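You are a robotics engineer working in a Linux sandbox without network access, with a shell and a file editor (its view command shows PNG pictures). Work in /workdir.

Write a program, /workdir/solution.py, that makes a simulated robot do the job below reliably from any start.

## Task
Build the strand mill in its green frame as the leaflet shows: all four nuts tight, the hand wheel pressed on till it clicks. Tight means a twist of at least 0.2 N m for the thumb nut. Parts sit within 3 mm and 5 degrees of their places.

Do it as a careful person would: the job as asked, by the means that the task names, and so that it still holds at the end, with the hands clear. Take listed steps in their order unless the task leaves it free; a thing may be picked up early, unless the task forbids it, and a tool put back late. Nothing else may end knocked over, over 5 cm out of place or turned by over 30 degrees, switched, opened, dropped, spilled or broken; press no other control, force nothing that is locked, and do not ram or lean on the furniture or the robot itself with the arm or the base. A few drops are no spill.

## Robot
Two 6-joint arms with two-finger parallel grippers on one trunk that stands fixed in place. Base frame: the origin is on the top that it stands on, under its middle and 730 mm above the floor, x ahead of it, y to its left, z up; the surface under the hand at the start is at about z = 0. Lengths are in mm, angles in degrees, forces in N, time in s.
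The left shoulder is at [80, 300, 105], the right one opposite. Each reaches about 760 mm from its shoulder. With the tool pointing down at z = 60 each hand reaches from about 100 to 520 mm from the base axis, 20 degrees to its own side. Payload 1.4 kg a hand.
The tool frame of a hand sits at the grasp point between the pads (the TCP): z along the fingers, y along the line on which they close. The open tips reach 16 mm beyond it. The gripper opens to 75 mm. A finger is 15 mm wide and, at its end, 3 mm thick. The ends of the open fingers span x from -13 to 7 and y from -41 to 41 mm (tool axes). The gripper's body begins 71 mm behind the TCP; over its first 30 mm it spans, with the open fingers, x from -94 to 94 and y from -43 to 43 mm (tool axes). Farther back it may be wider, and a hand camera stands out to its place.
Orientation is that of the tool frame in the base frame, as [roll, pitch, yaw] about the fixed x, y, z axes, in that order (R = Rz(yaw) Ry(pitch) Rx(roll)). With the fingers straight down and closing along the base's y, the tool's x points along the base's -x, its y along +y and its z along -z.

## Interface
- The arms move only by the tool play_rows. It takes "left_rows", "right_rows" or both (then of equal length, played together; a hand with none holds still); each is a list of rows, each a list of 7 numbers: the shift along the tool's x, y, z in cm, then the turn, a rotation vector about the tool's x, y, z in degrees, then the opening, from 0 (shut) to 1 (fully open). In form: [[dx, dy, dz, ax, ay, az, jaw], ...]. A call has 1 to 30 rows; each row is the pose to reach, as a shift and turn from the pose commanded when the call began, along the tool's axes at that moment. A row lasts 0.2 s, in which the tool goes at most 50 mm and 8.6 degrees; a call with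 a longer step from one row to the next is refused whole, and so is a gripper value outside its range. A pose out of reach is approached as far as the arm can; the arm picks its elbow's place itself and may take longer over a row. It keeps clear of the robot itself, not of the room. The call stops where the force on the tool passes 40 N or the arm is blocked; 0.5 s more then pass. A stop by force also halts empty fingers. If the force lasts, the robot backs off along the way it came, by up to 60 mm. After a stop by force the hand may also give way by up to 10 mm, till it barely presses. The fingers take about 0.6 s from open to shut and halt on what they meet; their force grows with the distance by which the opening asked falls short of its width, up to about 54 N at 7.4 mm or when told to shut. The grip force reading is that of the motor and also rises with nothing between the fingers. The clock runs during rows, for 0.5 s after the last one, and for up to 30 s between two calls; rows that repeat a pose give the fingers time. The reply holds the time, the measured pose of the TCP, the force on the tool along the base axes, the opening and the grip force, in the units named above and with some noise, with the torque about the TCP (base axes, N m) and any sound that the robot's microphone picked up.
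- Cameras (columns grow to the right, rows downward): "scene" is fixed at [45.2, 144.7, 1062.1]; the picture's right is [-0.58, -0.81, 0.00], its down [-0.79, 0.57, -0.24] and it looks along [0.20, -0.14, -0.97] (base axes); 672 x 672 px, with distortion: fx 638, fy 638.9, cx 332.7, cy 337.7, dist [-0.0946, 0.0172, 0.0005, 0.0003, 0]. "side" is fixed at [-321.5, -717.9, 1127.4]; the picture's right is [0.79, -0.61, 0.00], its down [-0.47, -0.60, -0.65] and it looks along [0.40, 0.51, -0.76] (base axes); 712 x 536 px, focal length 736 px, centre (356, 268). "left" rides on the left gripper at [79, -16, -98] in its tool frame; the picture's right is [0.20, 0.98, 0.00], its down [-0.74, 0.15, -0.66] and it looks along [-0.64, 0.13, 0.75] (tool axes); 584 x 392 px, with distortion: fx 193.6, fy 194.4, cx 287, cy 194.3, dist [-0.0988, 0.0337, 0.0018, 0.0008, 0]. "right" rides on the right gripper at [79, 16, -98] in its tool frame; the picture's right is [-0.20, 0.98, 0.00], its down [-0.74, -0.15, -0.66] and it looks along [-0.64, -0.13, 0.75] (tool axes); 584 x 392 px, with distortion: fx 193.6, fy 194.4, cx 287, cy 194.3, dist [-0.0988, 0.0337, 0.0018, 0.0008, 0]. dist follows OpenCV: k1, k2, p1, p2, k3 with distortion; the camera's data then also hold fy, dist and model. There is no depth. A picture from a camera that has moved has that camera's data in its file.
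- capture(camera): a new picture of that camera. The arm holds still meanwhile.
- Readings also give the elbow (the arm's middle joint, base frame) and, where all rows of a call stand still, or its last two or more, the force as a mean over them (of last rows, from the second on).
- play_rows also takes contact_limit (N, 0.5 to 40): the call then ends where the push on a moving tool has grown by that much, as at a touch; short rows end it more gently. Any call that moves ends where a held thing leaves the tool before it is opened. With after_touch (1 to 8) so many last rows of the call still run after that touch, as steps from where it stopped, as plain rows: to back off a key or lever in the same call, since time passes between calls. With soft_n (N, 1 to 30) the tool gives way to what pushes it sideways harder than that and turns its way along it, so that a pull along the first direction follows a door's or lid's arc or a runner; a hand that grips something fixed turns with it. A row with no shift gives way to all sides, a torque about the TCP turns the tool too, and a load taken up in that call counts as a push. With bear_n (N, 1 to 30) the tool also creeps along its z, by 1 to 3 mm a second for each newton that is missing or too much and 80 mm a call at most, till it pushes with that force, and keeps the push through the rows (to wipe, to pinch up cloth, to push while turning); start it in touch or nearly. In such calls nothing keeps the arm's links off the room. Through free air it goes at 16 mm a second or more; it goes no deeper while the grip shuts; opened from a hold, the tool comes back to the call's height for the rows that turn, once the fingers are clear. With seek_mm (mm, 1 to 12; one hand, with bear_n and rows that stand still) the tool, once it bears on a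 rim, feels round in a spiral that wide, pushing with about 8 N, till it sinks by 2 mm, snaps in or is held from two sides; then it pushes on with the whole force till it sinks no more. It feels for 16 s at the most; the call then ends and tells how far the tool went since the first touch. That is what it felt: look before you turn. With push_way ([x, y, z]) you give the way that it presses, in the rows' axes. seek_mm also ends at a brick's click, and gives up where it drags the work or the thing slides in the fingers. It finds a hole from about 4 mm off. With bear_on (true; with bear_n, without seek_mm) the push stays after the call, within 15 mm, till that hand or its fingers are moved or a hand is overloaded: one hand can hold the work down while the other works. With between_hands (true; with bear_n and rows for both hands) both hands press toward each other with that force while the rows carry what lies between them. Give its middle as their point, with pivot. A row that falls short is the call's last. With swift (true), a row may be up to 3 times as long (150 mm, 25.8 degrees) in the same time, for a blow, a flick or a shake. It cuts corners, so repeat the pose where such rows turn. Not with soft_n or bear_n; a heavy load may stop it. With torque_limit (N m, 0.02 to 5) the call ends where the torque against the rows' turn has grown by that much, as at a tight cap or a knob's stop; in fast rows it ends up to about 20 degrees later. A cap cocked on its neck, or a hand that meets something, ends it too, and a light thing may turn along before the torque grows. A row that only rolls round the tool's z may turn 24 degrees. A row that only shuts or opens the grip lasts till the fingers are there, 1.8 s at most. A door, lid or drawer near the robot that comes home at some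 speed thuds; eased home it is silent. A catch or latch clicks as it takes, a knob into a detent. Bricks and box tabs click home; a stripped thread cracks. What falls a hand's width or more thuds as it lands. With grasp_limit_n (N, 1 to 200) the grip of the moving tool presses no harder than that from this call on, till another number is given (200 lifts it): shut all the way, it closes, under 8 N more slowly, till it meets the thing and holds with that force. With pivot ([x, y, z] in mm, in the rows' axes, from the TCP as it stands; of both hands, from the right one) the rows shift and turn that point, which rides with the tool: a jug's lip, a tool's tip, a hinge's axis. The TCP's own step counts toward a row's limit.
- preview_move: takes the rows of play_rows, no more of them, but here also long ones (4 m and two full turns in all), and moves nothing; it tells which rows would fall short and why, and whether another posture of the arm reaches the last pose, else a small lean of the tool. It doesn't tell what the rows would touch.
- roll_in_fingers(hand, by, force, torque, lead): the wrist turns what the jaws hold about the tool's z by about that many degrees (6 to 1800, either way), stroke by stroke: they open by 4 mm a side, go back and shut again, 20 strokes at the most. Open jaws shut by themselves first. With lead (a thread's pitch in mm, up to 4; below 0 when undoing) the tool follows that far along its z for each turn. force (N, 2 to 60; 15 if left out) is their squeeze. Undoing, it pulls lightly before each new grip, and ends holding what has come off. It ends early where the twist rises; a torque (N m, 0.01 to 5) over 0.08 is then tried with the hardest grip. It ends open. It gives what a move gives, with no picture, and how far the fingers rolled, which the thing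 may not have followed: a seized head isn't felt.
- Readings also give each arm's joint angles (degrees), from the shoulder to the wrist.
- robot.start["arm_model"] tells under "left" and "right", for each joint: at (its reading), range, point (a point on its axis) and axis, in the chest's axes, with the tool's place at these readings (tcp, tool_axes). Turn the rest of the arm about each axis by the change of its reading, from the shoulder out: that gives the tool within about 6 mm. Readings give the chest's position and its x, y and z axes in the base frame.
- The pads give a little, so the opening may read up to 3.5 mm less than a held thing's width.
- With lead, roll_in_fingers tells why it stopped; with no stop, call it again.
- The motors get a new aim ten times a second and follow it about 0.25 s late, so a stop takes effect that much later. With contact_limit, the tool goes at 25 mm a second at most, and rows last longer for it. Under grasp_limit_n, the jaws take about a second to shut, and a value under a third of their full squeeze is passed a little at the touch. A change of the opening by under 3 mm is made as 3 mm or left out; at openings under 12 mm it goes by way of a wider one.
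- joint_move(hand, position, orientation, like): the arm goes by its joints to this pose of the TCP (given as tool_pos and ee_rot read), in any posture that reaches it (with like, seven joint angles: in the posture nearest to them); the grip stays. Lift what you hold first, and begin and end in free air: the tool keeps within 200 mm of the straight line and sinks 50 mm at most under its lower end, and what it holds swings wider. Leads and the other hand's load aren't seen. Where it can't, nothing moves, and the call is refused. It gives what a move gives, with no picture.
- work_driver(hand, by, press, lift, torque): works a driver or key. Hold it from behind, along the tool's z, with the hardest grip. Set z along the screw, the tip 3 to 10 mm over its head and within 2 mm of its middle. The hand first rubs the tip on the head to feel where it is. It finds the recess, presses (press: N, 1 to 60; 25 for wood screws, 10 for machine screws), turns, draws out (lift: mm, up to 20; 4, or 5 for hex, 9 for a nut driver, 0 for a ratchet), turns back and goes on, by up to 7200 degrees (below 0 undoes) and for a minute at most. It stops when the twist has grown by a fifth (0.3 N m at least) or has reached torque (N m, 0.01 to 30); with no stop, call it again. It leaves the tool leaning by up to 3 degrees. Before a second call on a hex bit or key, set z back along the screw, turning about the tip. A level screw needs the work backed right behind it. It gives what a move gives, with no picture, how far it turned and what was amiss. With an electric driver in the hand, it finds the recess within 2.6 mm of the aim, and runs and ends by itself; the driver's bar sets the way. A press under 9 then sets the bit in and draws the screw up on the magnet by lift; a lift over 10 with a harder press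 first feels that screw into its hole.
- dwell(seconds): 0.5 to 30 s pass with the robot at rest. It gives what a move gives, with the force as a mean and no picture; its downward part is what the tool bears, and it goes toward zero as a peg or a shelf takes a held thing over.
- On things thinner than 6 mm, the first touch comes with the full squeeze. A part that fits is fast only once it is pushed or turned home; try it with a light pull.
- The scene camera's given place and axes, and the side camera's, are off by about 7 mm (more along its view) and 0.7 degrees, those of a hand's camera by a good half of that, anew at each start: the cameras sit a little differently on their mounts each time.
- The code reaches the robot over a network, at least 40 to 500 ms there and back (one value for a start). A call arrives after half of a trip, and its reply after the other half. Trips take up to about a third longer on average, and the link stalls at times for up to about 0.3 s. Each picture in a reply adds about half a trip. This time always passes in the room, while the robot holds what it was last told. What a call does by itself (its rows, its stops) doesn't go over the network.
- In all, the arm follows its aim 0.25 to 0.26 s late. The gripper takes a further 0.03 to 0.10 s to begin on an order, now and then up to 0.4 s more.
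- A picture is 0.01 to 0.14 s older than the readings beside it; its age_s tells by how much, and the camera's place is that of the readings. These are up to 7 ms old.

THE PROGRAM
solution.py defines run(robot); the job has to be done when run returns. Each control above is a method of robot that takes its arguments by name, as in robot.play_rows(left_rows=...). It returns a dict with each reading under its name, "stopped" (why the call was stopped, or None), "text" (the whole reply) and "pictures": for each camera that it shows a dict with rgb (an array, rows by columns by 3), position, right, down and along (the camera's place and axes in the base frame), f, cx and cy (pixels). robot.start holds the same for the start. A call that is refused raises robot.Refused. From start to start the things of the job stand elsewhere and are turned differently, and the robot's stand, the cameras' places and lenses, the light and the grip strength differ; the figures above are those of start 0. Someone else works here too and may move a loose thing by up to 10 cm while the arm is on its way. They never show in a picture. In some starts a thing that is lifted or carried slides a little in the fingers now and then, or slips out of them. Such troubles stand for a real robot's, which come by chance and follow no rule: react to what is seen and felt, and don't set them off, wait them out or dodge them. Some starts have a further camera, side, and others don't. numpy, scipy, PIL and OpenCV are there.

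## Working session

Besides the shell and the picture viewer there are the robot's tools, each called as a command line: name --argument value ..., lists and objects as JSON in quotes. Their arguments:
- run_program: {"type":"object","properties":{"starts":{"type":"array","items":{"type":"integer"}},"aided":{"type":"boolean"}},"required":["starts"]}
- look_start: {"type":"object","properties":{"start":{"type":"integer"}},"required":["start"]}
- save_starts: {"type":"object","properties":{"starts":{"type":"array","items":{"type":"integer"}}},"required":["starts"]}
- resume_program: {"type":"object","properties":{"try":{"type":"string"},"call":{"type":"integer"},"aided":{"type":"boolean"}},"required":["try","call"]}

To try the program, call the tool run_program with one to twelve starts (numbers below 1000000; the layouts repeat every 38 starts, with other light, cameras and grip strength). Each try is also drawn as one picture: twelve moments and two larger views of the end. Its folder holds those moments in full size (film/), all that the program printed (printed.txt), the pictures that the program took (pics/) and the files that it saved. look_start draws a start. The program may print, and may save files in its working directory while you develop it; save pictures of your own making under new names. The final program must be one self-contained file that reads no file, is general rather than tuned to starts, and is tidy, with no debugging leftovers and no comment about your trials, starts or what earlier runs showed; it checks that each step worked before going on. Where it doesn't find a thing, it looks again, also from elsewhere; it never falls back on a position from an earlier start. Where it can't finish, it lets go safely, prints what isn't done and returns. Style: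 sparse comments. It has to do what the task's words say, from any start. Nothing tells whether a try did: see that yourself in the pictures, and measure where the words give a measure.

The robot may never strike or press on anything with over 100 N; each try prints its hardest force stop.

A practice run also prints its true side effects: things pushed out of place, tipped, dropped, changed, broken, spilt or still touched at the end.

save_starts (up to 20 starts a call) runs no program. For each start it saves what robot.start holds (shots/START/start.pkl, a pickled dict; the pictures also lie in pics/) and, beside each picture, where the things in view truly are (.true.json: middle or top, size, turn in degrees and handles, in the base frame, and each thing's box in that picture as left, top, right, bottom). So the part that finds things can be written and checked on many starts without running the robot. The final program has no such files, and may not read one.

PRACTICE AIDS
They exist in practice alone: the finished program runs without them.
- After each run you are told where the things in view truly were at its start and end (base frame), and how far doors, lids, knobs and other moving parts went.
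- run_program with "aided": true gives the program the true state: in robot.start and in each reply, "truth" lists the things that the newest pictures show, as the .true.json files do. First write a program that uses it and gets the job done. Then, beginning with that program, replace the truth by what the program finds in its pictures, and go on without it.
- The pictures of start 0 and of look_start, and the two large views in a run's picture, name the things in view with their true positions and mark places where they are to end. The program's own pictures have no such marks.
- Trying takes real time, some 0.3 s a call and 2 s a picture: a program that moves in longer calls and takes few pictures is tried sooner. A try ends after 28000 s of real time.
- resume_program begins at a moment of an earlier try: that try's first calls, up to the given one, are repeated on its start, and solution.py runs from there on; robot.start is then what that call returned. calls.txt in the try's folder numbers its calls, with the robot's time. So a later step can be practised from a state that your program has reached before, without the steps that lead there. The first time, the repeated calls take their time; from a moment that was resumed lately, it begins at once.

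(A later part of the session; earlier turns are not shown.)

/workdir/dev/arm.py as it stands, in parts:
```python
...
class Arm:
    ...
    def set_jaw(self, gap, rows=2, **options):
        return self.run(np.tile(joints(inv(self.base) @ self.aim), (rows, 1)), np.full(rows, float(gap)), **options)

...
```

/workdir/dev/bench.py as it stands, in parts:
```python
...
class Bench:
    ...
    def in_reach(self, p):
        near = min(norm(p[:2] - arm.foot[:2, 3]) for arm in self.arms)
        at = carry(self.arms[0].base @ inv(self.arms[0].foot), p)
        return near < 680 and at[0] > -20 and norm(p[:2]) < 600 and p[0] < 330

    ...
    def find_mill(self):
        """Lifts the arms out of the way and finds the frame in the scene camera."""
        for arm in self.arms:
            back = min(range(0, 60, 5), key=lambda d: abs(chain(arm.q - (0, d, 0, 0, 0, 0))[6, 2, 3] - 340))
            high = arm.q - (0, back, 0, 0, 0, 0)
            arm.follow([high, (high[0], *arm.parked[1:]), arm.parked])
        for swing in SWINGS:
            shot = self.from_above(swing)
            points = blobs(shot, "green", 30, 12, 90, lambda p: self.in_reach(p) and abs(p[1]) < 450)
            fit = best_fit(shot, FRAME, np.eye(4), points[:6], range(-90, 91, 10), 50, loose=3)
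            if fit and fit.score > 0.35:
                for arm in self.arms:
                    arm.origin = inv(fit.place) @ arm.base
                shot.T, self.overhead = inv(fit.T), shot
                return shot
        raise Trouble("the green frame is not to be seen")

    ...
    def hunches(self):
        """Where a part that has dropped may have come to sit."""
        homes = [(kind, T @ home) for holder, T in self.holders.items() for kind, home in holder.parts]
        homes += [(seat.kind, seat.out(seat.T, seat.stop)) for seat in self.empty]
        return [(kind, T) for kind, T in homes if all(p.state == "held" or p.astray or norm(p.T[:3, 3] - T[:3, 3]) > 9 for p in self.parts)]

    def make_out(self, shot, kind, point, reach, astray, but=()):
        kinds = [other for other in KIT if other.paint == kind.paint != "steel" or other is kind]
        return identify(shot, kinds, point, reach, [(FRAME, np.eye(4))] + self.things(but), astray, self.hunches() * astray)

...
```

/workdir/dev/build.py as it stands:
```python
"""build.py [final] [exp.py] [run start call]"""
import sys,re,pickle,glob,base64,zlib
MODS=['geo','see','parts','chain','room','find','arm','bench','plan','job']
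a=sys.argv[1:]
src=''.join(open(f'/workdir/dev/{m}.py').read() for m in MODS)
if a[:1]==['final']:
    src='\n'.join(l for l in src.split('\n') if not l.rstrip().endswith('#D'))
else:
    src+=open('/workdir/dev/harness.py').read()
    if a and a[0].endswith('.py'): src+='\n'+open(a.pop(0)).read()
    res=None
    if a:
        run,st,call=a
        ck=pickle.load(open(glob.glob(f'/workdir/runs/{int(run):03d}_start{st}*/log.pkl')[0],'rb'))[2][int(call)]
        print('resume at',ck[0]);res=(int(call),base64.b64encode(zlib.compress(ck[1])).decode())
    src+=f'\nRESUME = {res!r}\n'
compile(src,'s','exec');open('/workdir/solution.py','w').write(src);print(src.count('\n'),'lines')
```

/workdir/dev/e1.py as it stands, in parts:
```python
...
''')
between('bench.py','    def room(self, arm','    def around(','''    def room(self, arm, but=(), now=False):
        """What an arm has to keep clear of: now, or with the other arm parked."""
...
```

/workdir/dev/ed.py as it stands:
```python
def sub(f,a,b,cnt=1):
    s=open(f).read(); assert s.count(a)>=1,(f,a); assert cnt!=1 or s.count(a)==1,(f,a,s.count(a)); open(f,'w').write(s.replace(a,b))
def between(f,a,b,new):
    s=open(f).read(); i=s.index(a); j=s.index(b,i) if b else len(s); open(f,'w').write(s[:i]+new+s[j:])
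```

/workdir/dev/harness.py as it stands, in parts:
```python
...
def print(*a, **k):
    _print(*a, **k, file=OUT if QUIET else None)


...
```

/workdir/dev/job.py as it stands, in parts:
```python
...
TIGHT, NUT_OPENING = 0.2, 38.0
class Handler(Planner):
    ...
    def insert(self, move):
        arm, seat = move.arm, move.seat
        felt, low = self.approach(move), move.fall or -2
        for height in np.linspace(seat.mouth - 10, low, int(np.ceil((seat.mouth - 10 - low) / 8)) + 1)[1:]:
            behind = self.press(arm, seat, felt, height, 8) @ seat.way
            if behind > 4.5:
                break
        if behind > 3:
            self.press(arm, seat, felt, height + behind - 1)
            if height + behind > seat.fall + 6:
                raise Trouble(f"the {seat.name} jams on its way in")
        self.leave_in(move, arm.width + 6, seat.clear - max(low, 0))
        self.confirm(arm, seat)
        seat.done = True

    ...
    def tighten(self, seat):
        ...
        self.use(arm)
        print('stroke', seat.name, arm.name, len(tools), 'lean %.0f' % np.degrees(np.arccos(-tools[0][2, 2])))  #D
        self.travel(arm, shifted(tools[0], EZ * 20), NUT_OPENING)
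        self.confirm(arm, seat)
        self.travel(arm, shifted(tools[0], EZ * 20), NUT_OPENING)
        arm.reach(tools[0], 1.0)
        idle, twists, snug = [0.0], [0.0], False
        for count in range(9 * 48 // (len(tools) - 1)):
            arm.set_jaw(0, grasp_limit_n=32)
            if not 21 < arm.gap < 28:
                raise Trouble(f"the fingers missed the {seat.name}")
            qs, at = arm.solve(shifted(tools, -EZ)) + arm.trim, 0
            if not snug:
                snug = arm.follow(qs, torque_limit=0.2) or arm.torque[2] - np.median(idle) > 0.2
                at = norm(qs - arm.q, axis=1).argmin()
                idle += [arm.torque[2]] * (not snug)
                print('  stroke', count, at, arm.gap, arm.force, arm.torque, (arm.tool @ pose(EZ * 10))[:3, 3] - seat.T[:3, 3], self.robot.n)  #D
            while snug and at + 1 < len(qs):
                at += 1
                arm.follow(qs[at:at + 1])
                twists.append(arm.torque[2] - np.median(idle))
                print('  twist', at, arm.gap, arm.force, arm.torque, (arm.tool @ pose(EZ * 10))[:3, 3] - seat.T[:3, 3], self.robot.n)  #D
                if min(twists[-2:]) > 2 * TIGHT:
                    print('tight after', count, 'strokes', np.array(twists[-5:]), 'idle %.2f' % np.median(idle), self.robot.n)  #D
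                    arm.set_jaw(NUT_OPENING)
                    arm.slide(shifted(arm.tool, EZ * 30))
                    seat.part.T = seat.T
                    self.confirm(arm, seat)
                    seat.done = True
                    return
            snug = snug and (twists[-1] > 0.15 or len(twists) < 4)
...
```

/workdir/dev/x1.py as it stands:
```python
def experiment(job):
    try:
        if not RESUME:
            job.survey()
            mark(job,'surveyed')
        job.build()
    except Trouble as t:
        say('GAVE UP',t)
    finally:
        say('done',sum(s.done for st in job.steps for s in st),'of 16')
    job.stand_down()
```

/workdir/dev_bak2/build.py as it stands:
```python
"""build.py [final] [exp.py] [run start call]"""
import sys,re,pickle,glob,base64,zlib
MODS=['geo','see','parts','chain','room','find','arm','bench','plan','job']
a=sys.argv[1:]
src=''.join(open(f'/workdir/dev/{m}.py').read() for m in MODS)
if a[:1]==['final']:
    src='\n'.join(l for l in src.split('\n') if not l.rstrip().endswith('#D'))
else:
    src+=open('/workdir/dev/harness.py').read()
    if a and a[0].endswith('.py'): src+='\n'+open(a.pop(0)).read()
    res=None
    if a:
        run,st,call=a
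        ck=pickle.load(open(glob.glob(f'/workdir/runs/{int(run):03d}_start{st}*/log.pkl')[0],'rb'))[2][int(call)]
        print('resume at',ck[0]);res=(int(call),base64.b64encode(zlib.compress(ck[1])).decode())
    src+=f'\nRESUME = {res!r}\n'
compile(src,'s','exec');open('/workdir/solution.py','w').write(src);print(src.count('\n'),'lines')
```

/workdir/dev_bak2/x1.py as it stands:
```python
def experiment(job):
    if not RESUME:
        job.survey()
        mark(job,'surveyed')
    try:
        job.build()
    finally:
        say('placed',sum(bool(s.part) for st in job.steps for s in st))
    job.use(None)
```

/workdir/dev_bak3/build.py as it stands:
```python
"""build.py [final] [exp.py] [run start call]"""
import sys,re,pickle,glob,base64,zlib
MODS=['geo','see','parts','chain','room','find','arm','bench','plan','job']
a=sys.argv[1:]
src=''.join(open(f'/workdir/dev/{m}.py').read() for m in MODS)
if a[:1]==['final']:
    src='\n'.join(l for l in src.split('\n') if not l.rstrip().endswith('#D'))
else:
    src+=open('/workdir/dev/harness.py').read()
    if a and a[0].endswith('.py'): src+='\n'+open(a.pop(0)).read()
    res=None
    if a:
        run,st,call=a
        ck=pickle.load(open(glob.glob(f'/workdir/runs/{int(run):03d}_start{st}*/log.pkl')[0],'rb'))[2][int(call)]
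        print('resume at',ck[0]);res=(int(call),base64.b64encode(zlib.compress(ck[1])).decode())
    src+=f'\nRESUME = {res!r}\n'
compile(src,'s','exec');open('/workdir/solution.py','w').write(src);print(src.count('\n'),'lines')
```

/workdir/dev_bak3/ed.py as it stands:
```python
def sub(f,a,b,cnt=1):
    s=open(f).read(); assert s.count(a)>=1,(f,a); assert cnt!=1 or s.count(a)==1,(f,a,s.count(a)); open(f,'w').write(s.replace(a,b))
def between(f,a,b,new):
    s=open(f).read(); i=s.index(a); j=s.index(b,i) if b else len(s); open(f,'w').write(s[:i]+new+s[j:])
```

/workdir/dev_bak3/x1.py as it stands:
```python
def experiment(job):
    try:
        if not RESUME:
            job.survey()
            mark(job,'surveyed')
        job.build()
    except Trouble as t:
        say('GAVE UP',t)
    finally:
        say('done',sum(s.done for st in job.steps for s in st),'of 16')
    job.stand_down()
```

```bash
cd /workdir/dev && cat > e3.py <<'EOF'
from ed import *
sub('job.py','np.linspace(seat.mouth - 10, low, int(np.ceil((seat.mouth - 10 - low) / 8)) + 1)[1:]','np.linspace(seat.mouth - 10, low, max(seat.mouth - 11 - int(low), 0) // 8 + 2)[1:]')
sub('bench.py','self.hunches() * astray)','self.hunches() if astray else [])')
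sub('bench.py','lambda p: self.in_reach(p) and abs(p[1]) < 450)','lambda p: 0 < p[0] < 650 and abs(p[1]) < 450)')
EOF
python3 e3.py; grep -n "" ../runs/026_start4/out.txt | sed -n '/plan brass.*lower right/,/set down/p' | cut -c1-220 | head -70
```

```text
78:plan brass block [ -52.25 -122.85   13.  ] left lower right brass block 11 21.0
79:  recognise 59 [('brass', '0.74/84', '1.0'), ('brass', '0.74/50', '1.0'), ('brass', '0.58/18', '-1.0')]
80:  locate brass block 0.73 a0.85 n97 s1.4 True 59 [0.26 1.21 0.15] [ 0.42  0.11  1.24 -0.09  0.16 -0.03]
81:  review brass block [ -52.32 -122.42   13.  ] 0.16
82:  review spacer block [107.34 -93.85  15.5 ] 0.20
83:  review thumb nut [ 125.99 -280.6     8.  ] 0.24
84:  review thumb nut [-128.12 -345.31    8.  ] 0.20
85:# 59 done t=122
86:plan brass block [ -52.32 -122.42   13.  ] right lower right brass block 11 18.0
87:  recognise 62 [('brass', '0.62/74', '1.0'), ('brass', '0.63/67', '1.0'), ('brass', '0.55/17', '-1.0')]
88:  locate brass block 0.62 a0.80 n83 s0.2 True 62 [-0.08 -0.09 -0.02] [ 0.05 -0.02  0.02  0.02  0.04 -0.  ]
89:  review brass block [ -53.34 -124.07   13.  ] 0.15
90:# 62 done t=133
91:plan brass block [ -53.34 -124.07   13.  ] right lower right brass block 11 18.0
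92:  locate brass block 0.69 a0.78 n101 s0.9 True 64 [ 4.88  0.67 -0.28] [-2.16  0.13 -1.05 -0.08 -0.42  0.05]
93:  locate brass block 0.59 a0.77 n92 s0.2 True 67 [ 0.73 -0.19 -0.05] [ 0.03 -0.   -0.03 -0.03  0.02  0.02]
94:  locate brass block 0.57 a0.75 n94 s0.6 True 69 [ 0.04 -0.16 -1.31] [-0.09  0.01 -0.3  -0.04 -0.02  0.03]
95:  gap 18.3 18.8 55.3
96:  grip 0.63 n86 s2.9 72 [ 2.1   0.17  1.85  0.02 -0.04  0.05] free 0.69 n90 [ 1.53 -0.09  3.66 -0.03 -0.05 -0.02]
97:  frame right 0.77 n249 s1.4 True 77 [ 0.6   0.75  0.36  0.08 -0.32  0.04]
98:  grip 0.58 n75 s1.7 77 [0.59 0.1  1.49 0.   0.   0.03] free 0.57 n75 [ 0.46  0.05  1.87  0.02 -0.07  0.03]
99:  hover 99 [ 0.37  0.45  0.72 -0.06 -0.02  0.06] -> [ 0.8   1.19 -3.16  0.04 -0.34 -0.19]
100:  frame right 0.78 n263 s2.0 True 82 [ 0.48  0.52 -0.36 -0.13  0.03 -0.01]
101:  grip 0.59 n65 s0.2 82 [-0.02 -0.02  0.1   0.02  0.02 -0.02] free 0.58 n65 [-0.06 -0.02  0.16  0.03  0.03 -0.05]
102:  hover 88 [ 1.08  0.05  0.38  0.08  0.18 -0.26] -> [-1.2   0.21 -1.06 -0.2   0.23  0.15]
103:  press 84.0 lag [ 0.53 -0.03  0.96] force [1.7 3.3 1. ] 83
104:  press 81.5 lag [ 0.73 -0.07  0.54] force [0.9 3.3 1.1] 84
105:  press 79.0 lag [0.57 0.03 1.09] force [1.8 4.1 0. ] 85
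106:  press 76.5 lag [ 0.64 -0.32  0.63] force [ 0.4 -0.1 -1. ] 86
107:lower right brass block right felt [0.03 0.26 0.  ] 86
108:  press 65.1 lag [ 0.14 -0.18 -2.66] force [0.8 4.5 6.3] 87
109:  press 57.3 lag [-0.56  0.28 -8.  ] force [-0.9 -0.4 11.2] 88
110:  press 64.3 lag [-0.94  0.25 -2.08] force [-2.4 -4.4 -1.5] 89
111:>> TROUBLE 89 the lower right brass block jams on its way in
112:  grip 0.69 n96 s0.9 92 [ 0.17 -0.12  0.19  0.08 -0.11 -0.04] free 0.71 n93 [ 0.14 -0.14  0.36  0.13 -0.28 -0.07]
113:>> set down brass block [-204.07 -112.79] -3 100
115:plan brass block [-204.07 -112.79   13.  ] left lower right brass block 9 21.0
116:  recognise 106 [('brass', '0.45/49', '1.0'), ('brass', '0.45/45', '1.0'), ('brass', '0.30/18', '0.0')]
117:  recognise 108 [('brass', '0.81/101 0.45/49', '1.0'), ('brass', '0.45/49 0.80/100', '1.0'), ('brass', '0.81/91 0.45/45', '1.0')]
118:  locate brass block 0.81 a0.86 n108 s0.3 True 108 [ 0.36 -0.3   0.02] [ 0.11 -0.09  0.25 -0.04  0.12  0.01]
119:  review brass block [-205.51 -110.69   13.  ] 0.13
120:  review thumb nut [-286.82 -258.15    8.  ] 0.20
121:  review thumb nut [-127.06 -344.16    8.  ] 0.19
122:# 108 done t=207
123:plan brass block [-205.51 -110.69   13.  ] left lower right brass block 9 21.0
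124:  locate brass block 0.64 a0.76 n96 s0.5 True 110 [-1.11 -0.34 -0.14] [-0.12 -0.15 -0.25  0.12 -0.08 -0.04]
125:  locate brass block 0.64 a0.76 n98 s0.2 True 112 [ 0.05  0.84 -0.04] [-0.04 -0.03  0.    0.03 -0.04 -0.01]
126:  locate brass block 0.60 a0.76 n101 s0.3 True 114 [ 0.29 -0.67  0.63] [ 0.09 -0.01  0.1   0.    0.05  0.  ]
127:  gap 18.3 18.8 54.8
128:  grip 0.72 n100 s0.9 117 [-0.73 -0.03 -0.08 -0.04 -0.1  -0.05] free 0.73 n101 [-0.73 -0.04 -0.05 -0.1  -0.2  -0.07]
129:  frame left 0.80 n299 s1.2 True 121 [ 0.23 -0.47  0.39 -0.1   0.03  0.03]
130:  grip 0.65 n89 s0.5 121 [-0.23  0.03  0.35 -0.05  0.02  0.01] free 0.65 n89 [-0.39  0.05  0.57 -0.08  0.09  0.02]
131:  hover 99 [ 0.89  0.45 -0.25 -0.13  0.17  0.  ] -> [-0.57  0.37 -1.16  0.28  0.28  0.01]
132:  frame left 0.77 n303 s1.4 True 125 [-0.16  0.26  0.09 -0.09 -0.06 -0.06]
133:  grip 0.68 n85 s0.5 125 [-0.11  0.05  0.22 -0.06 -0.02  0.03] free 0.68 n85 [-0.21  0.06  0.37 -0.08 -0.06  0.05]
134:  hover 88 [-0.55  0.26  0.22  0.03 -0.   -0.1 ] -> [ 1.06  0.28 -0.33  0.09 -0.05  0.17]
135:  press 84.0 lag [-0.9  0.2 -0.4] force [ 1.9 -2.2  0.9] 126
136:  press 81.5 lag [-0.23  0.14  0.2 ] force [ 3.5 -2.6  2. ] 127
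137:  press 79.0 lag [-0.75 -0.01 -0.8 ] force [ 1.4 -0.8  3.5] 128
138:  press 76.5 lag [-1.    0.06 -0.11] force [ 1.3 -1.2  0.6] 129
139:lower right brass block left felt [0.67 0.08 0.  ] 129
140:  press 65.6 lag [-0.34 -0.2  -2.06] force [-0.2 -0.4  0. ] 130
141:  press 58.1 lag [-0.35 -0.15 -0.41] force [ 1.1 -2.3  0.9] 131
142:  press 50.7 lag [ 0.18 -0.07  0.64] force [ 2.3 -1.6  0.6] 132
143:  press 43.3 lag [-0.42 -0.12 -0.1 ] force [ 2.2 -1.1  0.7] 133
144:  press 35.9 lag [-0.12 -0.33  0.15] force [ 1.8 -1.6  0.2] 134
145:  press 28.4 lag [-0.48 -0.32 -0.92] force [-1.6  0.2 -0.1] 135
146:  press 21.0 lag [-0.43  0.01 -1.77] force [-0.4  0.5  0.2] 136
147:  frame left 0.76 n323 s0.9 True 139 [-0.21  0.2   0.21 -0.08 -0.08 -0.02]
148:  check lower right brass block 0.42 a0.84 n25 [-0.05  0.12 -1.07] 139
```

```bash
cd /workdir/dev && grep -n "back right" ../runs/026_start28/out.txt | cut -c1-200; sed -n '/plan thumb nut.*back right/,/tight after/p' ../runs/026_start28/out.txt | cut -c1-200 | head -150
```

```text
644:plan thumb nut [-299.85 -121.86    8.  ] right back right thumb nut 8 0.0
649:plan thumb nut [-300.47 -125.31    8.  ] right back right thumb nut 8 0.0
664:back right thumb nut right felt [-0.26  0.04  0.  ] 838
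668:stroke back right thumb nut right 19 lean 35
670:  check back right thumb nut 0.40 a0.85 n39 [0.24 0.11 0.14] 844
831:>> TROUBLE 1072 the back right thumb nut does not get tight
832:stroke back right thumb nut right 19 lean 35
834:  check back right thumb nut 0.16 a0.51 n14 [-0.34 -0.13  3.09] 1075
835:>> doubt back right thumb nut 0.16 n14 [-0.34 -0.13  3.09] 1075
837:  check back right thumb nut 0.54 a0.66 n41 [-0.22 -0.07 -5.55] 1077
856:  check back right thumb nut 0.79 a0.85 n70 [-0.19  0.12 -0.02] 1100
plan thumb nut [-299.85 -121.86    8.  ] right back right thumb nut 8 0.0
  recognise 813 [('thumb', '0.95/66', '1.0'), ('thumb', '0.96/40', '1.0'), ('space', '0.12/0', '1.0')]
  locate thumb nut 0.95 a0.91 n75 s0.8 True 813 [ 0.67 -0.65  1.12] [ 0.5  -0.01  0.46  0.03  0.04 -0.04]
  review thumb nut [-300.47 -125.31    8.  ] 0.24
# 813 done t=1503
plan thumb nut [-300.47 -125.31    8.  ] right back right thumb nut 8 0.0
  locate thumb nut 0.81 a0.93 n86 s0.5 True 816 [ 0.12 -0.1   3.98] [ 0.01 -0.1   0.1  -0.05  0.05  0.03]
  locate thumb nut 0.78 a0.94 n93 s0.5 True 820 [-0.27  0.25  0.37] [-0.12  0.1  -0.19 -0.04  0.01  0.03]
  locate thumb nut 0.66 a0.89 n85 s0.5 True 823 [-1.38 -0.14 -0.72] [ 0.07 -0.07  0.16 -0.03  0.04  0.01]
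  gap 23.3 25.1 56.6
  grip 0.54 n52 s1.4 826 [ 0.04  0.25  0.24 -0.05 -0.1   0.01] free 0.55 n54 [-0.24  0.33  0.66 -0.08 -0.28  0.03]
  frame right 0.65 n27 s0.8 True 831 [ 0.42  0.06  0.1  -0.    0.03  0.  ]
  grip 0.71 n68 s0.8 831 [-0.33  0.07  0.57 -0.01  0.01 -0.  ] free 0.75 n69 [-0.59  0.06  0.94  0.02 -0.1  -0.01]
  hover 27 [-0.4   0.74  1.06 -0.13 -0.04  0.01] -> [ 1.43  0.67 -0.97  0.11  0.02  0.05]
  frame right 0.68 n32 s1.1 True 835 [ 0.14 -0.18  0.22  0.05  0.   -0.01]
  grip 0.64 n63 s0.3 835 [-0.02  0.06  0.03 -0.01 -0.05 -0.  ] free 0.64 n62 [-0.12  0.09  0.19 -0.01 -0.16 -0.01]
  hover 16 [-0.55  0.35  0.13 -0.07  0.01  0.09] -> [ 0.78  0.19  0.03  0.16 -0.05 -0.02]
  press 12.0 lag [-0.63 -0.42 -0.4 ] force [1.2 0.4 0.5] 836
  press 9.5 lag [-0.83 -0.73 -1.15] force [1.5 3.2 2.7] 837
  press 7.0 lag [-0.5  -0.68  0.54] force [1.7 2.3 1.6] 838
back right thumb nut right felt [-0.26  0.04  0.  ] 838
  press 3.5 lag [ 0.35 -0.43 -1.79] force [1.6 1.6 3.5] 839
  press 5.5 lag [ 0.23 -0.74 -0.34] force [-2.4 -2.2 -2. ] 840
# 842 done t=1540
stroke back right thumb nut right 19 lean 35
  frame right 0.95 n152 s1.1 True 844 [ 0.54  0.22  0.19  0.03 -0.06  0.01]
  check back right thumb nut 0.40 a0.85 n39 [0.24 0.11 0.14] 844
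  stroke 0 18 24.9 [-1.1 -3.3  0.1] [0.09 0.08 0.08] [-0.5   0.58  4.13] 848
  frame right 0.77 n50 s1.0 True 849 [-0.23 -0.38  0.09 -0.01 -0.06  0.03]
  stroke 1 18 24.9 [-1.  -1.3  1.4] [-0.02  0.04  0.1 ] [ 1.06 -0.33  4.97] 853
  stroke 2 18 25.1 [ 0.2 -1.9 -3.1] [0.1  0.02 0.01] [0.52 0.03 4.17] 857
  stroke 3 18 24.9 [-1.8 -4.9 -4.5] [ 0.08 -0.02  0.05] [ 1.3  -0.1   4.28] 861
  stroke 4 18 24.9 [-0.2 -3.9  0.8] [-0.01  0.05  0.02] [1.41 0.01 4.77] 865
  stroke 5 18 24.9 [ 0.1 -4.7 -5.4] [0.18 0.06 0.05] [1.27 0.01 3.57] 869
  stroke 6 18 24.9 [-2.2 -4.4 -1.6] [ 0.05 -0.08  0.03] [ 1.09 -0.66  3.38] 873
  stroke 7 18 24.9 [-1.7 -3.6  0.5] [0.08 0.01 0.04] [ 1.03 -0.26  5.77] 877
  stroke 8 18 24.9 [-1.4 -4.3 -2.6] [0.03 0.06 0.06] [ 0.54 -0.28  4.67] 881
  stroke 9 18 24.9 [-1.2 -4.5 -4.3] [ 0.21 -0.09  0.08] [ 0.92 -0.08  4.47] 885
  stroke 10 18 24.4 [-1.  -3.2 -0.6] [-0.04  0.07 -0.02] [ 1.03 -0.05  3.87] 889
  stroke 11 18 24.2 [-1.  -3.9 -3. ] [-0.05  0.01 -0.01] [ 1.39 -0.26  4.78] 893
  stroke 12 18 23.3 [-1.2 -5.4 -0.4] [0.3  0.03 0.05] [ 2.16 -0.67  4.28] 897
  stroke 13 18 23.3 [-1.8 -4.1 -3.7] [ 0.02 -0.04 -0.02] [ 1.2  -0.07  4.08] 901
  stroke 14 18 23.1 [-2.5 -5.8 -1.9] [ 0.18 -0.22  0.07] [ 0.66 -0.04  5.17] 905
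  stroke 15 18 23.1 [-2.2 -4.7 -0.1] [ 0.07 -0.15  0.07] [ 1.43 -0.34  5.37] 909
!stopped 913 stopped in row 9 (right hand): the torque grew by the amount asked; the commanded pose is now the me
  stroke 16 8 23.1 [-2.8 -1.8 -2.6] [ 0.13 -0.05 -0.12] [1.19 1.08 5.  ] 913
  twist 9 23.3 [2.5 0.3 2.7] [-0.08  0.15  0.34] [0.95 1.06 4.76] 914
  twist 10 23.3 [-1.8 -4.1  0.1] [0.27 0.07 0.44] [1.13 1.25 4.69] 915
  twist 11 23.5 [-0.7 -2.3  0.2] [ 0.07 -0.01  0.45] [1.22 1.21 5.07] 916
  twist 12 24.2 [ 0.1 -3.3 -0.6] [0.03 0.05 0.38] [0.64 0.8  5.19] 917
  twist 13 24.6 [-1.4 -3.4 -0.8] [0.1  0.04 0.35] [-0.03  0.42  5.08] 918
  twist 14 24.9 [-1.4 -2.1 -1.5] [-0.05 -0.02  0.19] [-0.01  0.23  4.92] 919
  twist 15 24.4 [-0.4 -3.7  0.1] [0.05 0.04 0.12] [0.23 0.47 4.86] 920
  twist 16 23.8 [-2.4 -5.2  0.2] [0.12 0.03 0.  ] [0.75 0.5  4.64] 921
  twist 17 23.1 [-0.1 -4.9  0.6] [0.06 0.15 0.27] [ 1.   -0.07  4.98] 922
  twist 18 23.5 [-0.8 -4.  -0.4] [0.06 0.13 0.47] [ 0.85 -0.22  5.02] 923
  twist 1 24.4 [3.  1.1 4.3] [-0.07  0.06  0.31] [-1.27  2.28  5.16] 927
  twist 2 24.9 [3.6 1.7 2.6] [-0.08  0.08  0.25] [-0.52  1.81  4.99] 928
  twist 3 24.9 [3.2 1.1 2.6] [-0.01  0.21  0.21] [-0.4   1.88  4.75] 929
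  twist 4 24.4 [0.7 0.6 0.8] [ 0.04 -0.07  0.06] [0.13 1.58 4.49] 930
  twist 5 23.3 [2.8 1.5 0.5] [-0.05  0.15 -0.04] [1.35 2.17 4.83] 931
  twist 6 23.3 [4.1 1.8 1.7] [-0.1   0.18  0.45] [1.22 2.9  4.35] 932
  twist 7 24.2 [2.4 0.4 0.1] [0.02 0.22 0.41] [1.36 2.77 4.25] 933
  twist 8 24.9 [3.6 1.9 0.7] [-0.05  0.02  0.3 ] [1.35 1.99 4.32] 934
  twist 9 24.9 [1.1 1.1 2.1] [0.02 0.05 0.21] [1.17 1.26 4.38] 935
  twist 10 24.4 [2.7 1.5 2.8] [0.02 0.08 0.15] [1.04 0.74 4.41] 936
  twist 11 23.8 [-0.8 -2.   0.3] [ 0.01 -0.02  0.02] [2.45 1.12 4.17] 937
  twist 12 23.3 [ 1.4 -2.4 -0.2] [-0.04  0.22  0.37] [2.91 1.73 4.59] 938
  twist 13 23.8 [ 1.4 -3.5 -0.5] [0.09 0.1  0.5 ] [3.   1.31 4.81] 939
  twist 14 24.6 [ 1.1 -4.5 -0.3] [0.06 0.08 0.38] [1.59 0.88 4.53] 940
  twist 15 24.9 [-0.7 -3.2 -0.9] [0.17 0.   0.31] [0.23 0.61 4.17] 941
  twist 16 24.6 [-0.9 -2.4 -0.8] [ 0.15 -0.02  0.13] [0.4  0.55 4.25] 942
  twist 17 24.2 [-0.8 -3.5  0.4] [-0.06  0.02  0.03] [ 1.87 -0.07  4.56] 943
  twist 18 23.1 [-0.4 -3.9 -0.4] [-0.04 -0.15  0.21] [ 2.73 -0.89  4.43] 944
  twist 1 23.8 [-1.1 -1.2  0.1] [-0.08  0.09  0.42] [-0.49  1.9   4.4 ] 948
  twist 2 24.4 [3.8 2.3 3.1] [-0.09  0.02  0.29] [0.13 1.9  4.68] 949
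  twist 3 24.9 [3.9 0.  3.9] [-0.01  0.12  0.32] [-0.52  2.99  4.45] 950
  twist 4 24.9 [3.4 0.7 1.9] [0.02 0.15 0.21] [-0.16  3.2   4.38] 951
  twist 5 24.2 [4.6 2.3 3. ] [-0.01  0.07  0.1 ] [0.04 1.97 4.21] 952
  twist 6 23.3 [4.2 2.4 0.8] [0.06 0.03 0.06] [0.66 2.95 4.37] 953
  twist 7 23.3 [4.8 1.9 1.4] [0.13 0.19 0.58] [1.27 3.03 4.18] 954
  twist 8 24.2 [ 3.8  2.2 -0.4] [-0.11  0.08  0.39] [1.47 2.39 4.11] 955
  twist 9 24.9 [3.4 1.6 1.7] [0.   0.13 0.33] [1.02 1.54 4.16] 956
  twist 10 24.9 [-0.6 -3.1 -1.5] [0.18 0.1  0.25] [0.76 1.01 4.01] 957
  twist 11 24.4 [-0.7 -2.6 -4. ] [0.14 0.03 0.14] [0.66 0.92 4.35] 958
  twist 12 23.3 [ 4.4  1.4 -0.7] [0.06 0.25 0.03] [1.97 1.54 4.45] 959
  twist 13 23.3 [4.4 1.1 1.2] [-0.03  0.31  0.46] [2.84 1.31 4.72] 960
  twist 14 24.2 [ 1.7 -3.3 -4.1] [0.1  0.04 0.39] [2.28 0.73 4.63] 961
  twist 15 24.9 [ 0.2 -3.8 -3.6] [0.07 0.05 0.31] [0.71 0.34 4.38] 962
  twist 16 24.9 [-1.2 -5.7 -3.7] [0.17 0.08 0.28] [-0.43  0.46  4.24] 963
  twist 17 24.4 [-0.4 -4.3 -2.6] [-0.08  0.03  0.06] [0.86 0.17 4.45] 964
  twist 18 23.5 [-0.6 -4.3 -4.9] [ 0.08 -0.02  0.01] [ 2.17 -0.45  4.51] 965
!stopped 969 stopped in row 3 (right hand): the torque grew by the amount asked; the commanded pose is now the me
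  stroke 19 0 23.5 [-3.4 -1.2  0.3] [-0.12  0.05 -0.13] [-1.31  2.02  3.54] 969
  twist 1 23.3 [2.8 2.2 1.4] [-0.07 -0.14  0.2 ] [-0.87  1.52  3.79] 970
  twist 2 24.2 [-1.3 -0.7 -0.1] [ 0.   -0.06  0.26] [0.41 1.1  3.48] 971
  twist 3 24.6 [2.7 3.1 1.4] [-0.03 -0.04  0.26] [0.32 0.48 3.66] 972
  twist 4 24.9 [ 1.9 -0.9  2.8] [-0.01  0.08  0.31] [-0.28  0.84  3.23] 973
  twist 5 24.6 [3.7 2.3 1.4] [-0.01  0.09  0.11] [-0.02  0.8   3.74] 974
  twist 6 24.0 [3.2 2.7 0.1] [-0.04  0.07  0.04] [0.86 1.6  3.41] 975
  twist 7 23.3 [ 5.1  2.  -0.5] [0.07 0.12 0.34] [1.75 1.69 3.68] 976
  twist 8 24.0 [5.9 2.3 0.6] [0.03 0.16 0.43] [1.17 1.62 3.73] 977
  twist 9 24.6 [ 3.9  1.2 -0.5] [-0.08  0.08  0.36] [0.86 0.72 3.6 ] 978
  twist 10 24.9 [ 2.3  0.1 -0.1] [0.06 0.16 0.3 ] [0.24 0.67 3.36] 979
  twist 11 24.6 [ 0.  -2.9 -3.5] [0.11 0.02 0.19] [0.19 0.7  3.77] 980
  twist 12 24.0 [ 0.3 -0.1 -1.9] [-0.01 -0.05  0.07] [1.51 1.08 3.98] 981
  twist 13 23.3 [ 2.5 -0.8 -5.5] [0.01 0.11 0.34] [2.49 1.09 4.33] 982
  twist 14 24.0 [ 1.1 -3.9 -3.4] [0.11 0.08 0.48] [2.   0.65 4.05] 983
  twist 15 24.6 [-0.2 -2.8 -2.3] [-0.05  0.07  0.32] [0.8  0.21 3.89] 984
  twist 16 24.9 [-0.9 -2.2  0.4] [0.18 0.01 0.35] [-0.47  0.42  3.95] 985
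  twist 17 24.6 [-0.8 -2.8  1.2] [0.05 0.08 0.11] [0.57 0.35 3.86] 986
  twist 18 24.0 [-0.7 -2.1 -2.4] [-0.13  0.06  0.01] [ 2.01 -0.5   4.1 ] 987
!stopped 991 stopped in row 4 (right hand): the torque grew by the amount asked; the commanded pose is now the me
  stroke 20 1 23.1 [-5.4 -0.8  0.7] [ 0.09 -0.09 -0.22] [-0.83  3.25  4.94] 991
  twist 2 24.0 [5.3 2.1 1.5] [-0.08  0.13  0.45] [-0.01  2.36  4.95] 992
  twist 3 24.6 [4.  2.  2.2] [-0.06  0.12  0.37] [0.4  2.92 4.87] 993
  twist 4 24.9 [3.3 2.7 1.3] [-0.01  0.09  0.26] [0.86 3.55 4.73] 994
  twist 5 24.6 [3.7 2.1 2. ] [-0.06  0.16  0.13] [1.11 1.8  4.92] 995
  twist 6 24.2 [ 2.2  0.4 -0.1] [ 0.11  0.11 -0.02] [1.02 1.23 4.86] 996
  twist 7 23.1 [ 3.2  1.4 -0.9] [0.09 0.07 0.25] [1.65 2.18 4.67] 997
  twist 8 23.8 [3.9 1.1 2.2] [-0.06  0.24  0.53] [1.16 2.22 4.52] 998
  twist 9 24.4 [ 0.8  0.4 -1.3] [-0.08  0.08  0.37] [2.5 1.7 4.4] 999
  twist 10 24.9 [-0.6 -2.7 -3.7] [0.12 0.05 0.31] [1.25 1.23 4.44] 1000
  twist 11 24.9 [0.6 0.  1.9] [-0.03  0.05  0.16] [0.11 0.19 4.57] 1001
  twist 12 24.2 [-2.2 -2.3 -1.6] [0.12 0.04 0.1 ] [0.84 0.79 4.56] 1002
  twist 13 23.3 [ 1.6 -0.6 -1.4] [-0.11 -0.03  0.15] [1.99 0.92 4.71] 1003
  twist 14 23.8 [ 0.6 -4.9 -2.9] [0.21 0.03 0.53] [1.01 0.62 5.04] 1004
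  twist 15 24.4 [0.7 1.  3.9] [0.11 0.08 0.28] [0.07 0.06 4.77] 1005
  twist 16 24.9 [ 0.1 -1.9 -1.7] [-0.02  0.06  0.28] [-1.02  0.5   4.74] 1006
  twist 17 24.9 [-1.3 -2.7 -1. ] [ 0.05 -0.03  0.19] [-0.17  0.05  4.65] 1007
  twist 18 24.2 [-1.3 -4.6 -2.3] [0.2  0.   0.05] [0.29 0.04 4.79] 1008
!stopped 1012 stopped in row 4 (right hand): the torque grew by the amount asked; the commanded pose is now the me
  stroke 21 1 23.3 [-2.2 -1.3  0. ] [ 0.04 -0.04 -0.1 ] [-0.01  2.55  4.16] 1012
  twist 2 23.5 [4.6 2.9 1. ] [-0.08  0.16  0.53] [0.11 2.71 4.5 ] 1013
  twist 3 24.4 [5.7 1.7 1.1] [0.   0.34 0.41] [0.55 2.7  4.38] 1014
  twist 4 24.9 [3.8 2.  0.2] [-0.06  0.22  0.29] [0.44 1.92 4.21] 1015
  twist 5 24.9 [3.7 1.9 2.5] [-0.07  0.14  0.24] [-0.16  1.17  4.2 ] 1016
  twist 6 24.2 [2.5 0.7 0.8] [0.03 0.1  0.09] [0.13 1.43 3.96] 1017
  twist 7 23.3 [5.1 3.3 0.8] [0.   0.24 0.11] [1.19 2.49 4.23] 1018
  twist 8 23.3 [3.9 0.9 0.3] [0.02 0.14 0.53] [2.18 2.03 4.04] 1019
  twist 9 24.2 [ 2.7  1.1 -0.3] [0.07 0.14 0.43] [1.5  1.99 3.89] 1020
  twist 10 24.9 [ 1.7 -0.3 -1.5] [ 0.1  -0.01  0.28] [1.2  0.96 3.78] 1021
  twist 11 24.9 [-2.2 -2.6 -2.8] [0.15 0.07 0.26] [0.09 0.28 3.76] 1022
  twist 12 24.4 [ 0.7 -0.1 -1.3] [0.05 0.06 0.14] [0.82 0.6  4.26] 1023
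  twist 13 23.3 [ 0.4 -2.2 -4.3] [ 0.04 -0.04  0.  ] [2.63 0.98 4.49] 1024
  twist 14 23.3 [ 4.9  1.2 -1.4] [0.03 0.16 0.46] [2.95 0.6  4.46] 1025
  twist 15 24.2 [ 1.6 -1.6 -0.2] [0.19 0.   0.39] [2.03 0.29 4.1 ] 1026
  twist 16 24.9 [2.6 1.7 2.9] [0.13 0.06 0.38] [0.31 0.05 4.16] 1027
  twist 17 24.9 [-0.2 -3.7 -1.3] [0.25 0.   0.24] [-0.17  0.19  4.15] 1028
  twist 18 24.4 [-0.4 -4.9 -4.1] [ 0.09 -0.01  0.12] [ 1.03 -0.06  4.39] 1029
```

```bash
cd /workdir/dev && cat > e3.py <<'EOF'
from ed import *
sub('job.py','arm.set_jaw(0, grasp_limit_n=32)','arm.set_jaw(0, grasp_limit_n=32 if len(twists) < 12 else 200)')
sub('job.py','if min(twists[-2:]) > 2 * TIGHT:','if min(twists[-2:]) > 2 * TIGHT or sum(twist > 1.6 * TIGHT for twist in twists) > 5:')
sub('job.py','sum(twist > 1.6 * TIGHT for twist in twists) > 5','(np.array(twists) > 1.6 * TIGHT).sum() > 5')
EOF
python3 e3.py; cat lib.py dbg.py | head -80; python3 - <<'EOF'
import pickle
L=pickle.load(open('/workdir/runs/026_start4/log.pkl','rb'))[0]
for n,name,k,r in L:
    if n in (72,77,82,92,117,121,125):
        for t in r.get('truth',[]):
            if 'brass' in t['name'] and t['centre'][2]>20: print(n,t['centre'],t['yaw'],t['tilt'])
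EOF
```

```text
for _f in ['geo','see','parts','chain','room','find','arm','bench','plan','job','harness','dbg']:
    exec(compile(open(f'/workdir/dev/{_f}.py').read(),_f,'exec'))
import pickle,glob,json,sys,time
from mont import mont,label
np.set_printoptions(precision=2,suppress=True,linewidth=200)
class Run:
    def __init__(s,run,st=''):
        s.dir=sorted(glob.glob(f'/workdir/runs/{int(run):03d}_start{st}' if st!='' else f'/workdir/runs/{int(run):03d}_*')+glob.glob(f'/workdir/runs/{int(run):03d}_start{st}_*'))[0]
        log,s.notes,s.check=pickle.load(open(s.dir+'/log.pkl','rb'))
        s.log={n:(name,k,r) for n,name,k,r in log}
    def pic(s,n,cam=None):
        ps=s.log[n][2]['pictures'];p=ps[cam] if cam else list(ps.values())[0]
        return dict(p,rgb=cv2.imdecode(p['rgb'],cv2.IMREAD_UNCHANGED))
    def pics(s,a=1,b=1e9): return [n for n,(name,k,r) in s.log.items() if r['pictures'] and a<=n<=b]
    def job(s,n): return thaw(s.check[n][1])
    def draw(s,n,sc=1,crop=None,tags=None,centre=None,dots=True):
        im=cv2.resize(s.pic(n)['rgb'][...,::-1],None,fx=sc,fy=sc,interpolation=cv2.INTER_CUBIC);allp=[];names=[]
        last={}
        for m,tag,uv,tr,ms,T in s.notes:
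            if m==n and (tags is None or any(t in tag for t in tags)): last[tag]=uv,tr,ms
        for tag,(uv,tr,ms) in last.items():
            if 'frame' not in tag or len(last)==1: allp.append(uv)
            names.append(tag)
            for p,t,m in zip((uv+.5)*sc-.5,tr,ms):
                col=(255,0,0) if t<.03 else (0,0,255) if abs(m)>1 else (0,255,255)
                if dots:cv2.circle(im,tuple(int(x) for x in p*16),9,col,-1,cv2.LINE_AA,4)
        if crop:
            w,h=(crop,crop) if np.isscalar(crop) else crop
            if centre is not None:c=np.array(centre)*sc
            elif allp:p=np.vstack(allp);c=(p.min(0)+p.max(0))/2*sc
            else:c=np.array(im.shape[1::-1])/2
            x=int(np.clip(c[0]-w//2,0,max(0,im.shape[1]-w)));y=int(np.clip(c[1]-h//2,0,max(0,im.shape[0]-h)))
            im=im[y:y+h,x:x+w]
        return label(im,f'{n} '+','.join(names))
def readT(r,h):
    return pose(r[h+'_tool_pos'],Rotation.from_euler('xyz',r[h+'_ee_rot'],degrees=True).as_matrix())
def draw(shot,raw,items,sc=2,crop=None,tag=''):
    im=cv2.resize(raw[...,::-1],None,fx=sc,fy=sc,interpolation=cv2.INTER_CUBIC)
    allp=[]
    for o,T in items:
        uv=shot.pixels(carry(T,o.points));allp.append(uv)
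        tr=getattr(o,'trust',np.ones(len(uv)));ms=o.miss(shot,T) if hasattr(o,'found') else 0*tr
        for p,t,m in zip((uv+.5)*sc-.5,tr,ms):
            col=(255,0,0) if t<.03 else (0,0,255) if abs(m)>1 else (0,255,255)
            cv2.circle(im,tuple(int(x) for x in p*16),10,col,-1,cv2.LINE_AA,4)
    if crop:
        p=np.vstack(allp);c=((p.min(0)+p.max(0))/2*sc).astype(int) if len(p) else shot.size*sc//2
        x=int(np.clip(c[0]-crop//2,0,max(0,im.shape[1]-crop)));y=int(np.clip(c[1]-crop//2,0,max(0,im.shape[0]-crop)))
        im=im[y:y+crop,x:x+crop]
    return label(im,tag)
72 [283.0, -14.0, 38.0] 133.0 1
72 [335.0, 155.0, 58.0] 90.0 0
77 [336.0, 66.0, 154.0] 90.0 4
77 [335.0, 155.0, 58.0] 90.0 0
82 [334.0, 65.0, 146.0] 90.0 3
82 [335.0, 155.0, 58.0] 90.0 0
92 [130.0, -7.0, 42.0] 179.0 2
92 [335.0, 155.0, 58.0] 90.0 0
117 [131.0, 0.0, 43.0] 180.0 0
117 [335.0, 155.0, 58.0] 90.0 0
121 [333.0, 65.0, 157.0] -90.0 0
121 [335.0, 155.0, 58.0] 90.0 0
125 [335.0, 65.0, 147.0] -90.0 0
125 [335.0, 155.0, 58.0] 90.0 0
```

```bash
cd /workdir/dev && python3 build.py x1.py
```

```text
2317 lines
```

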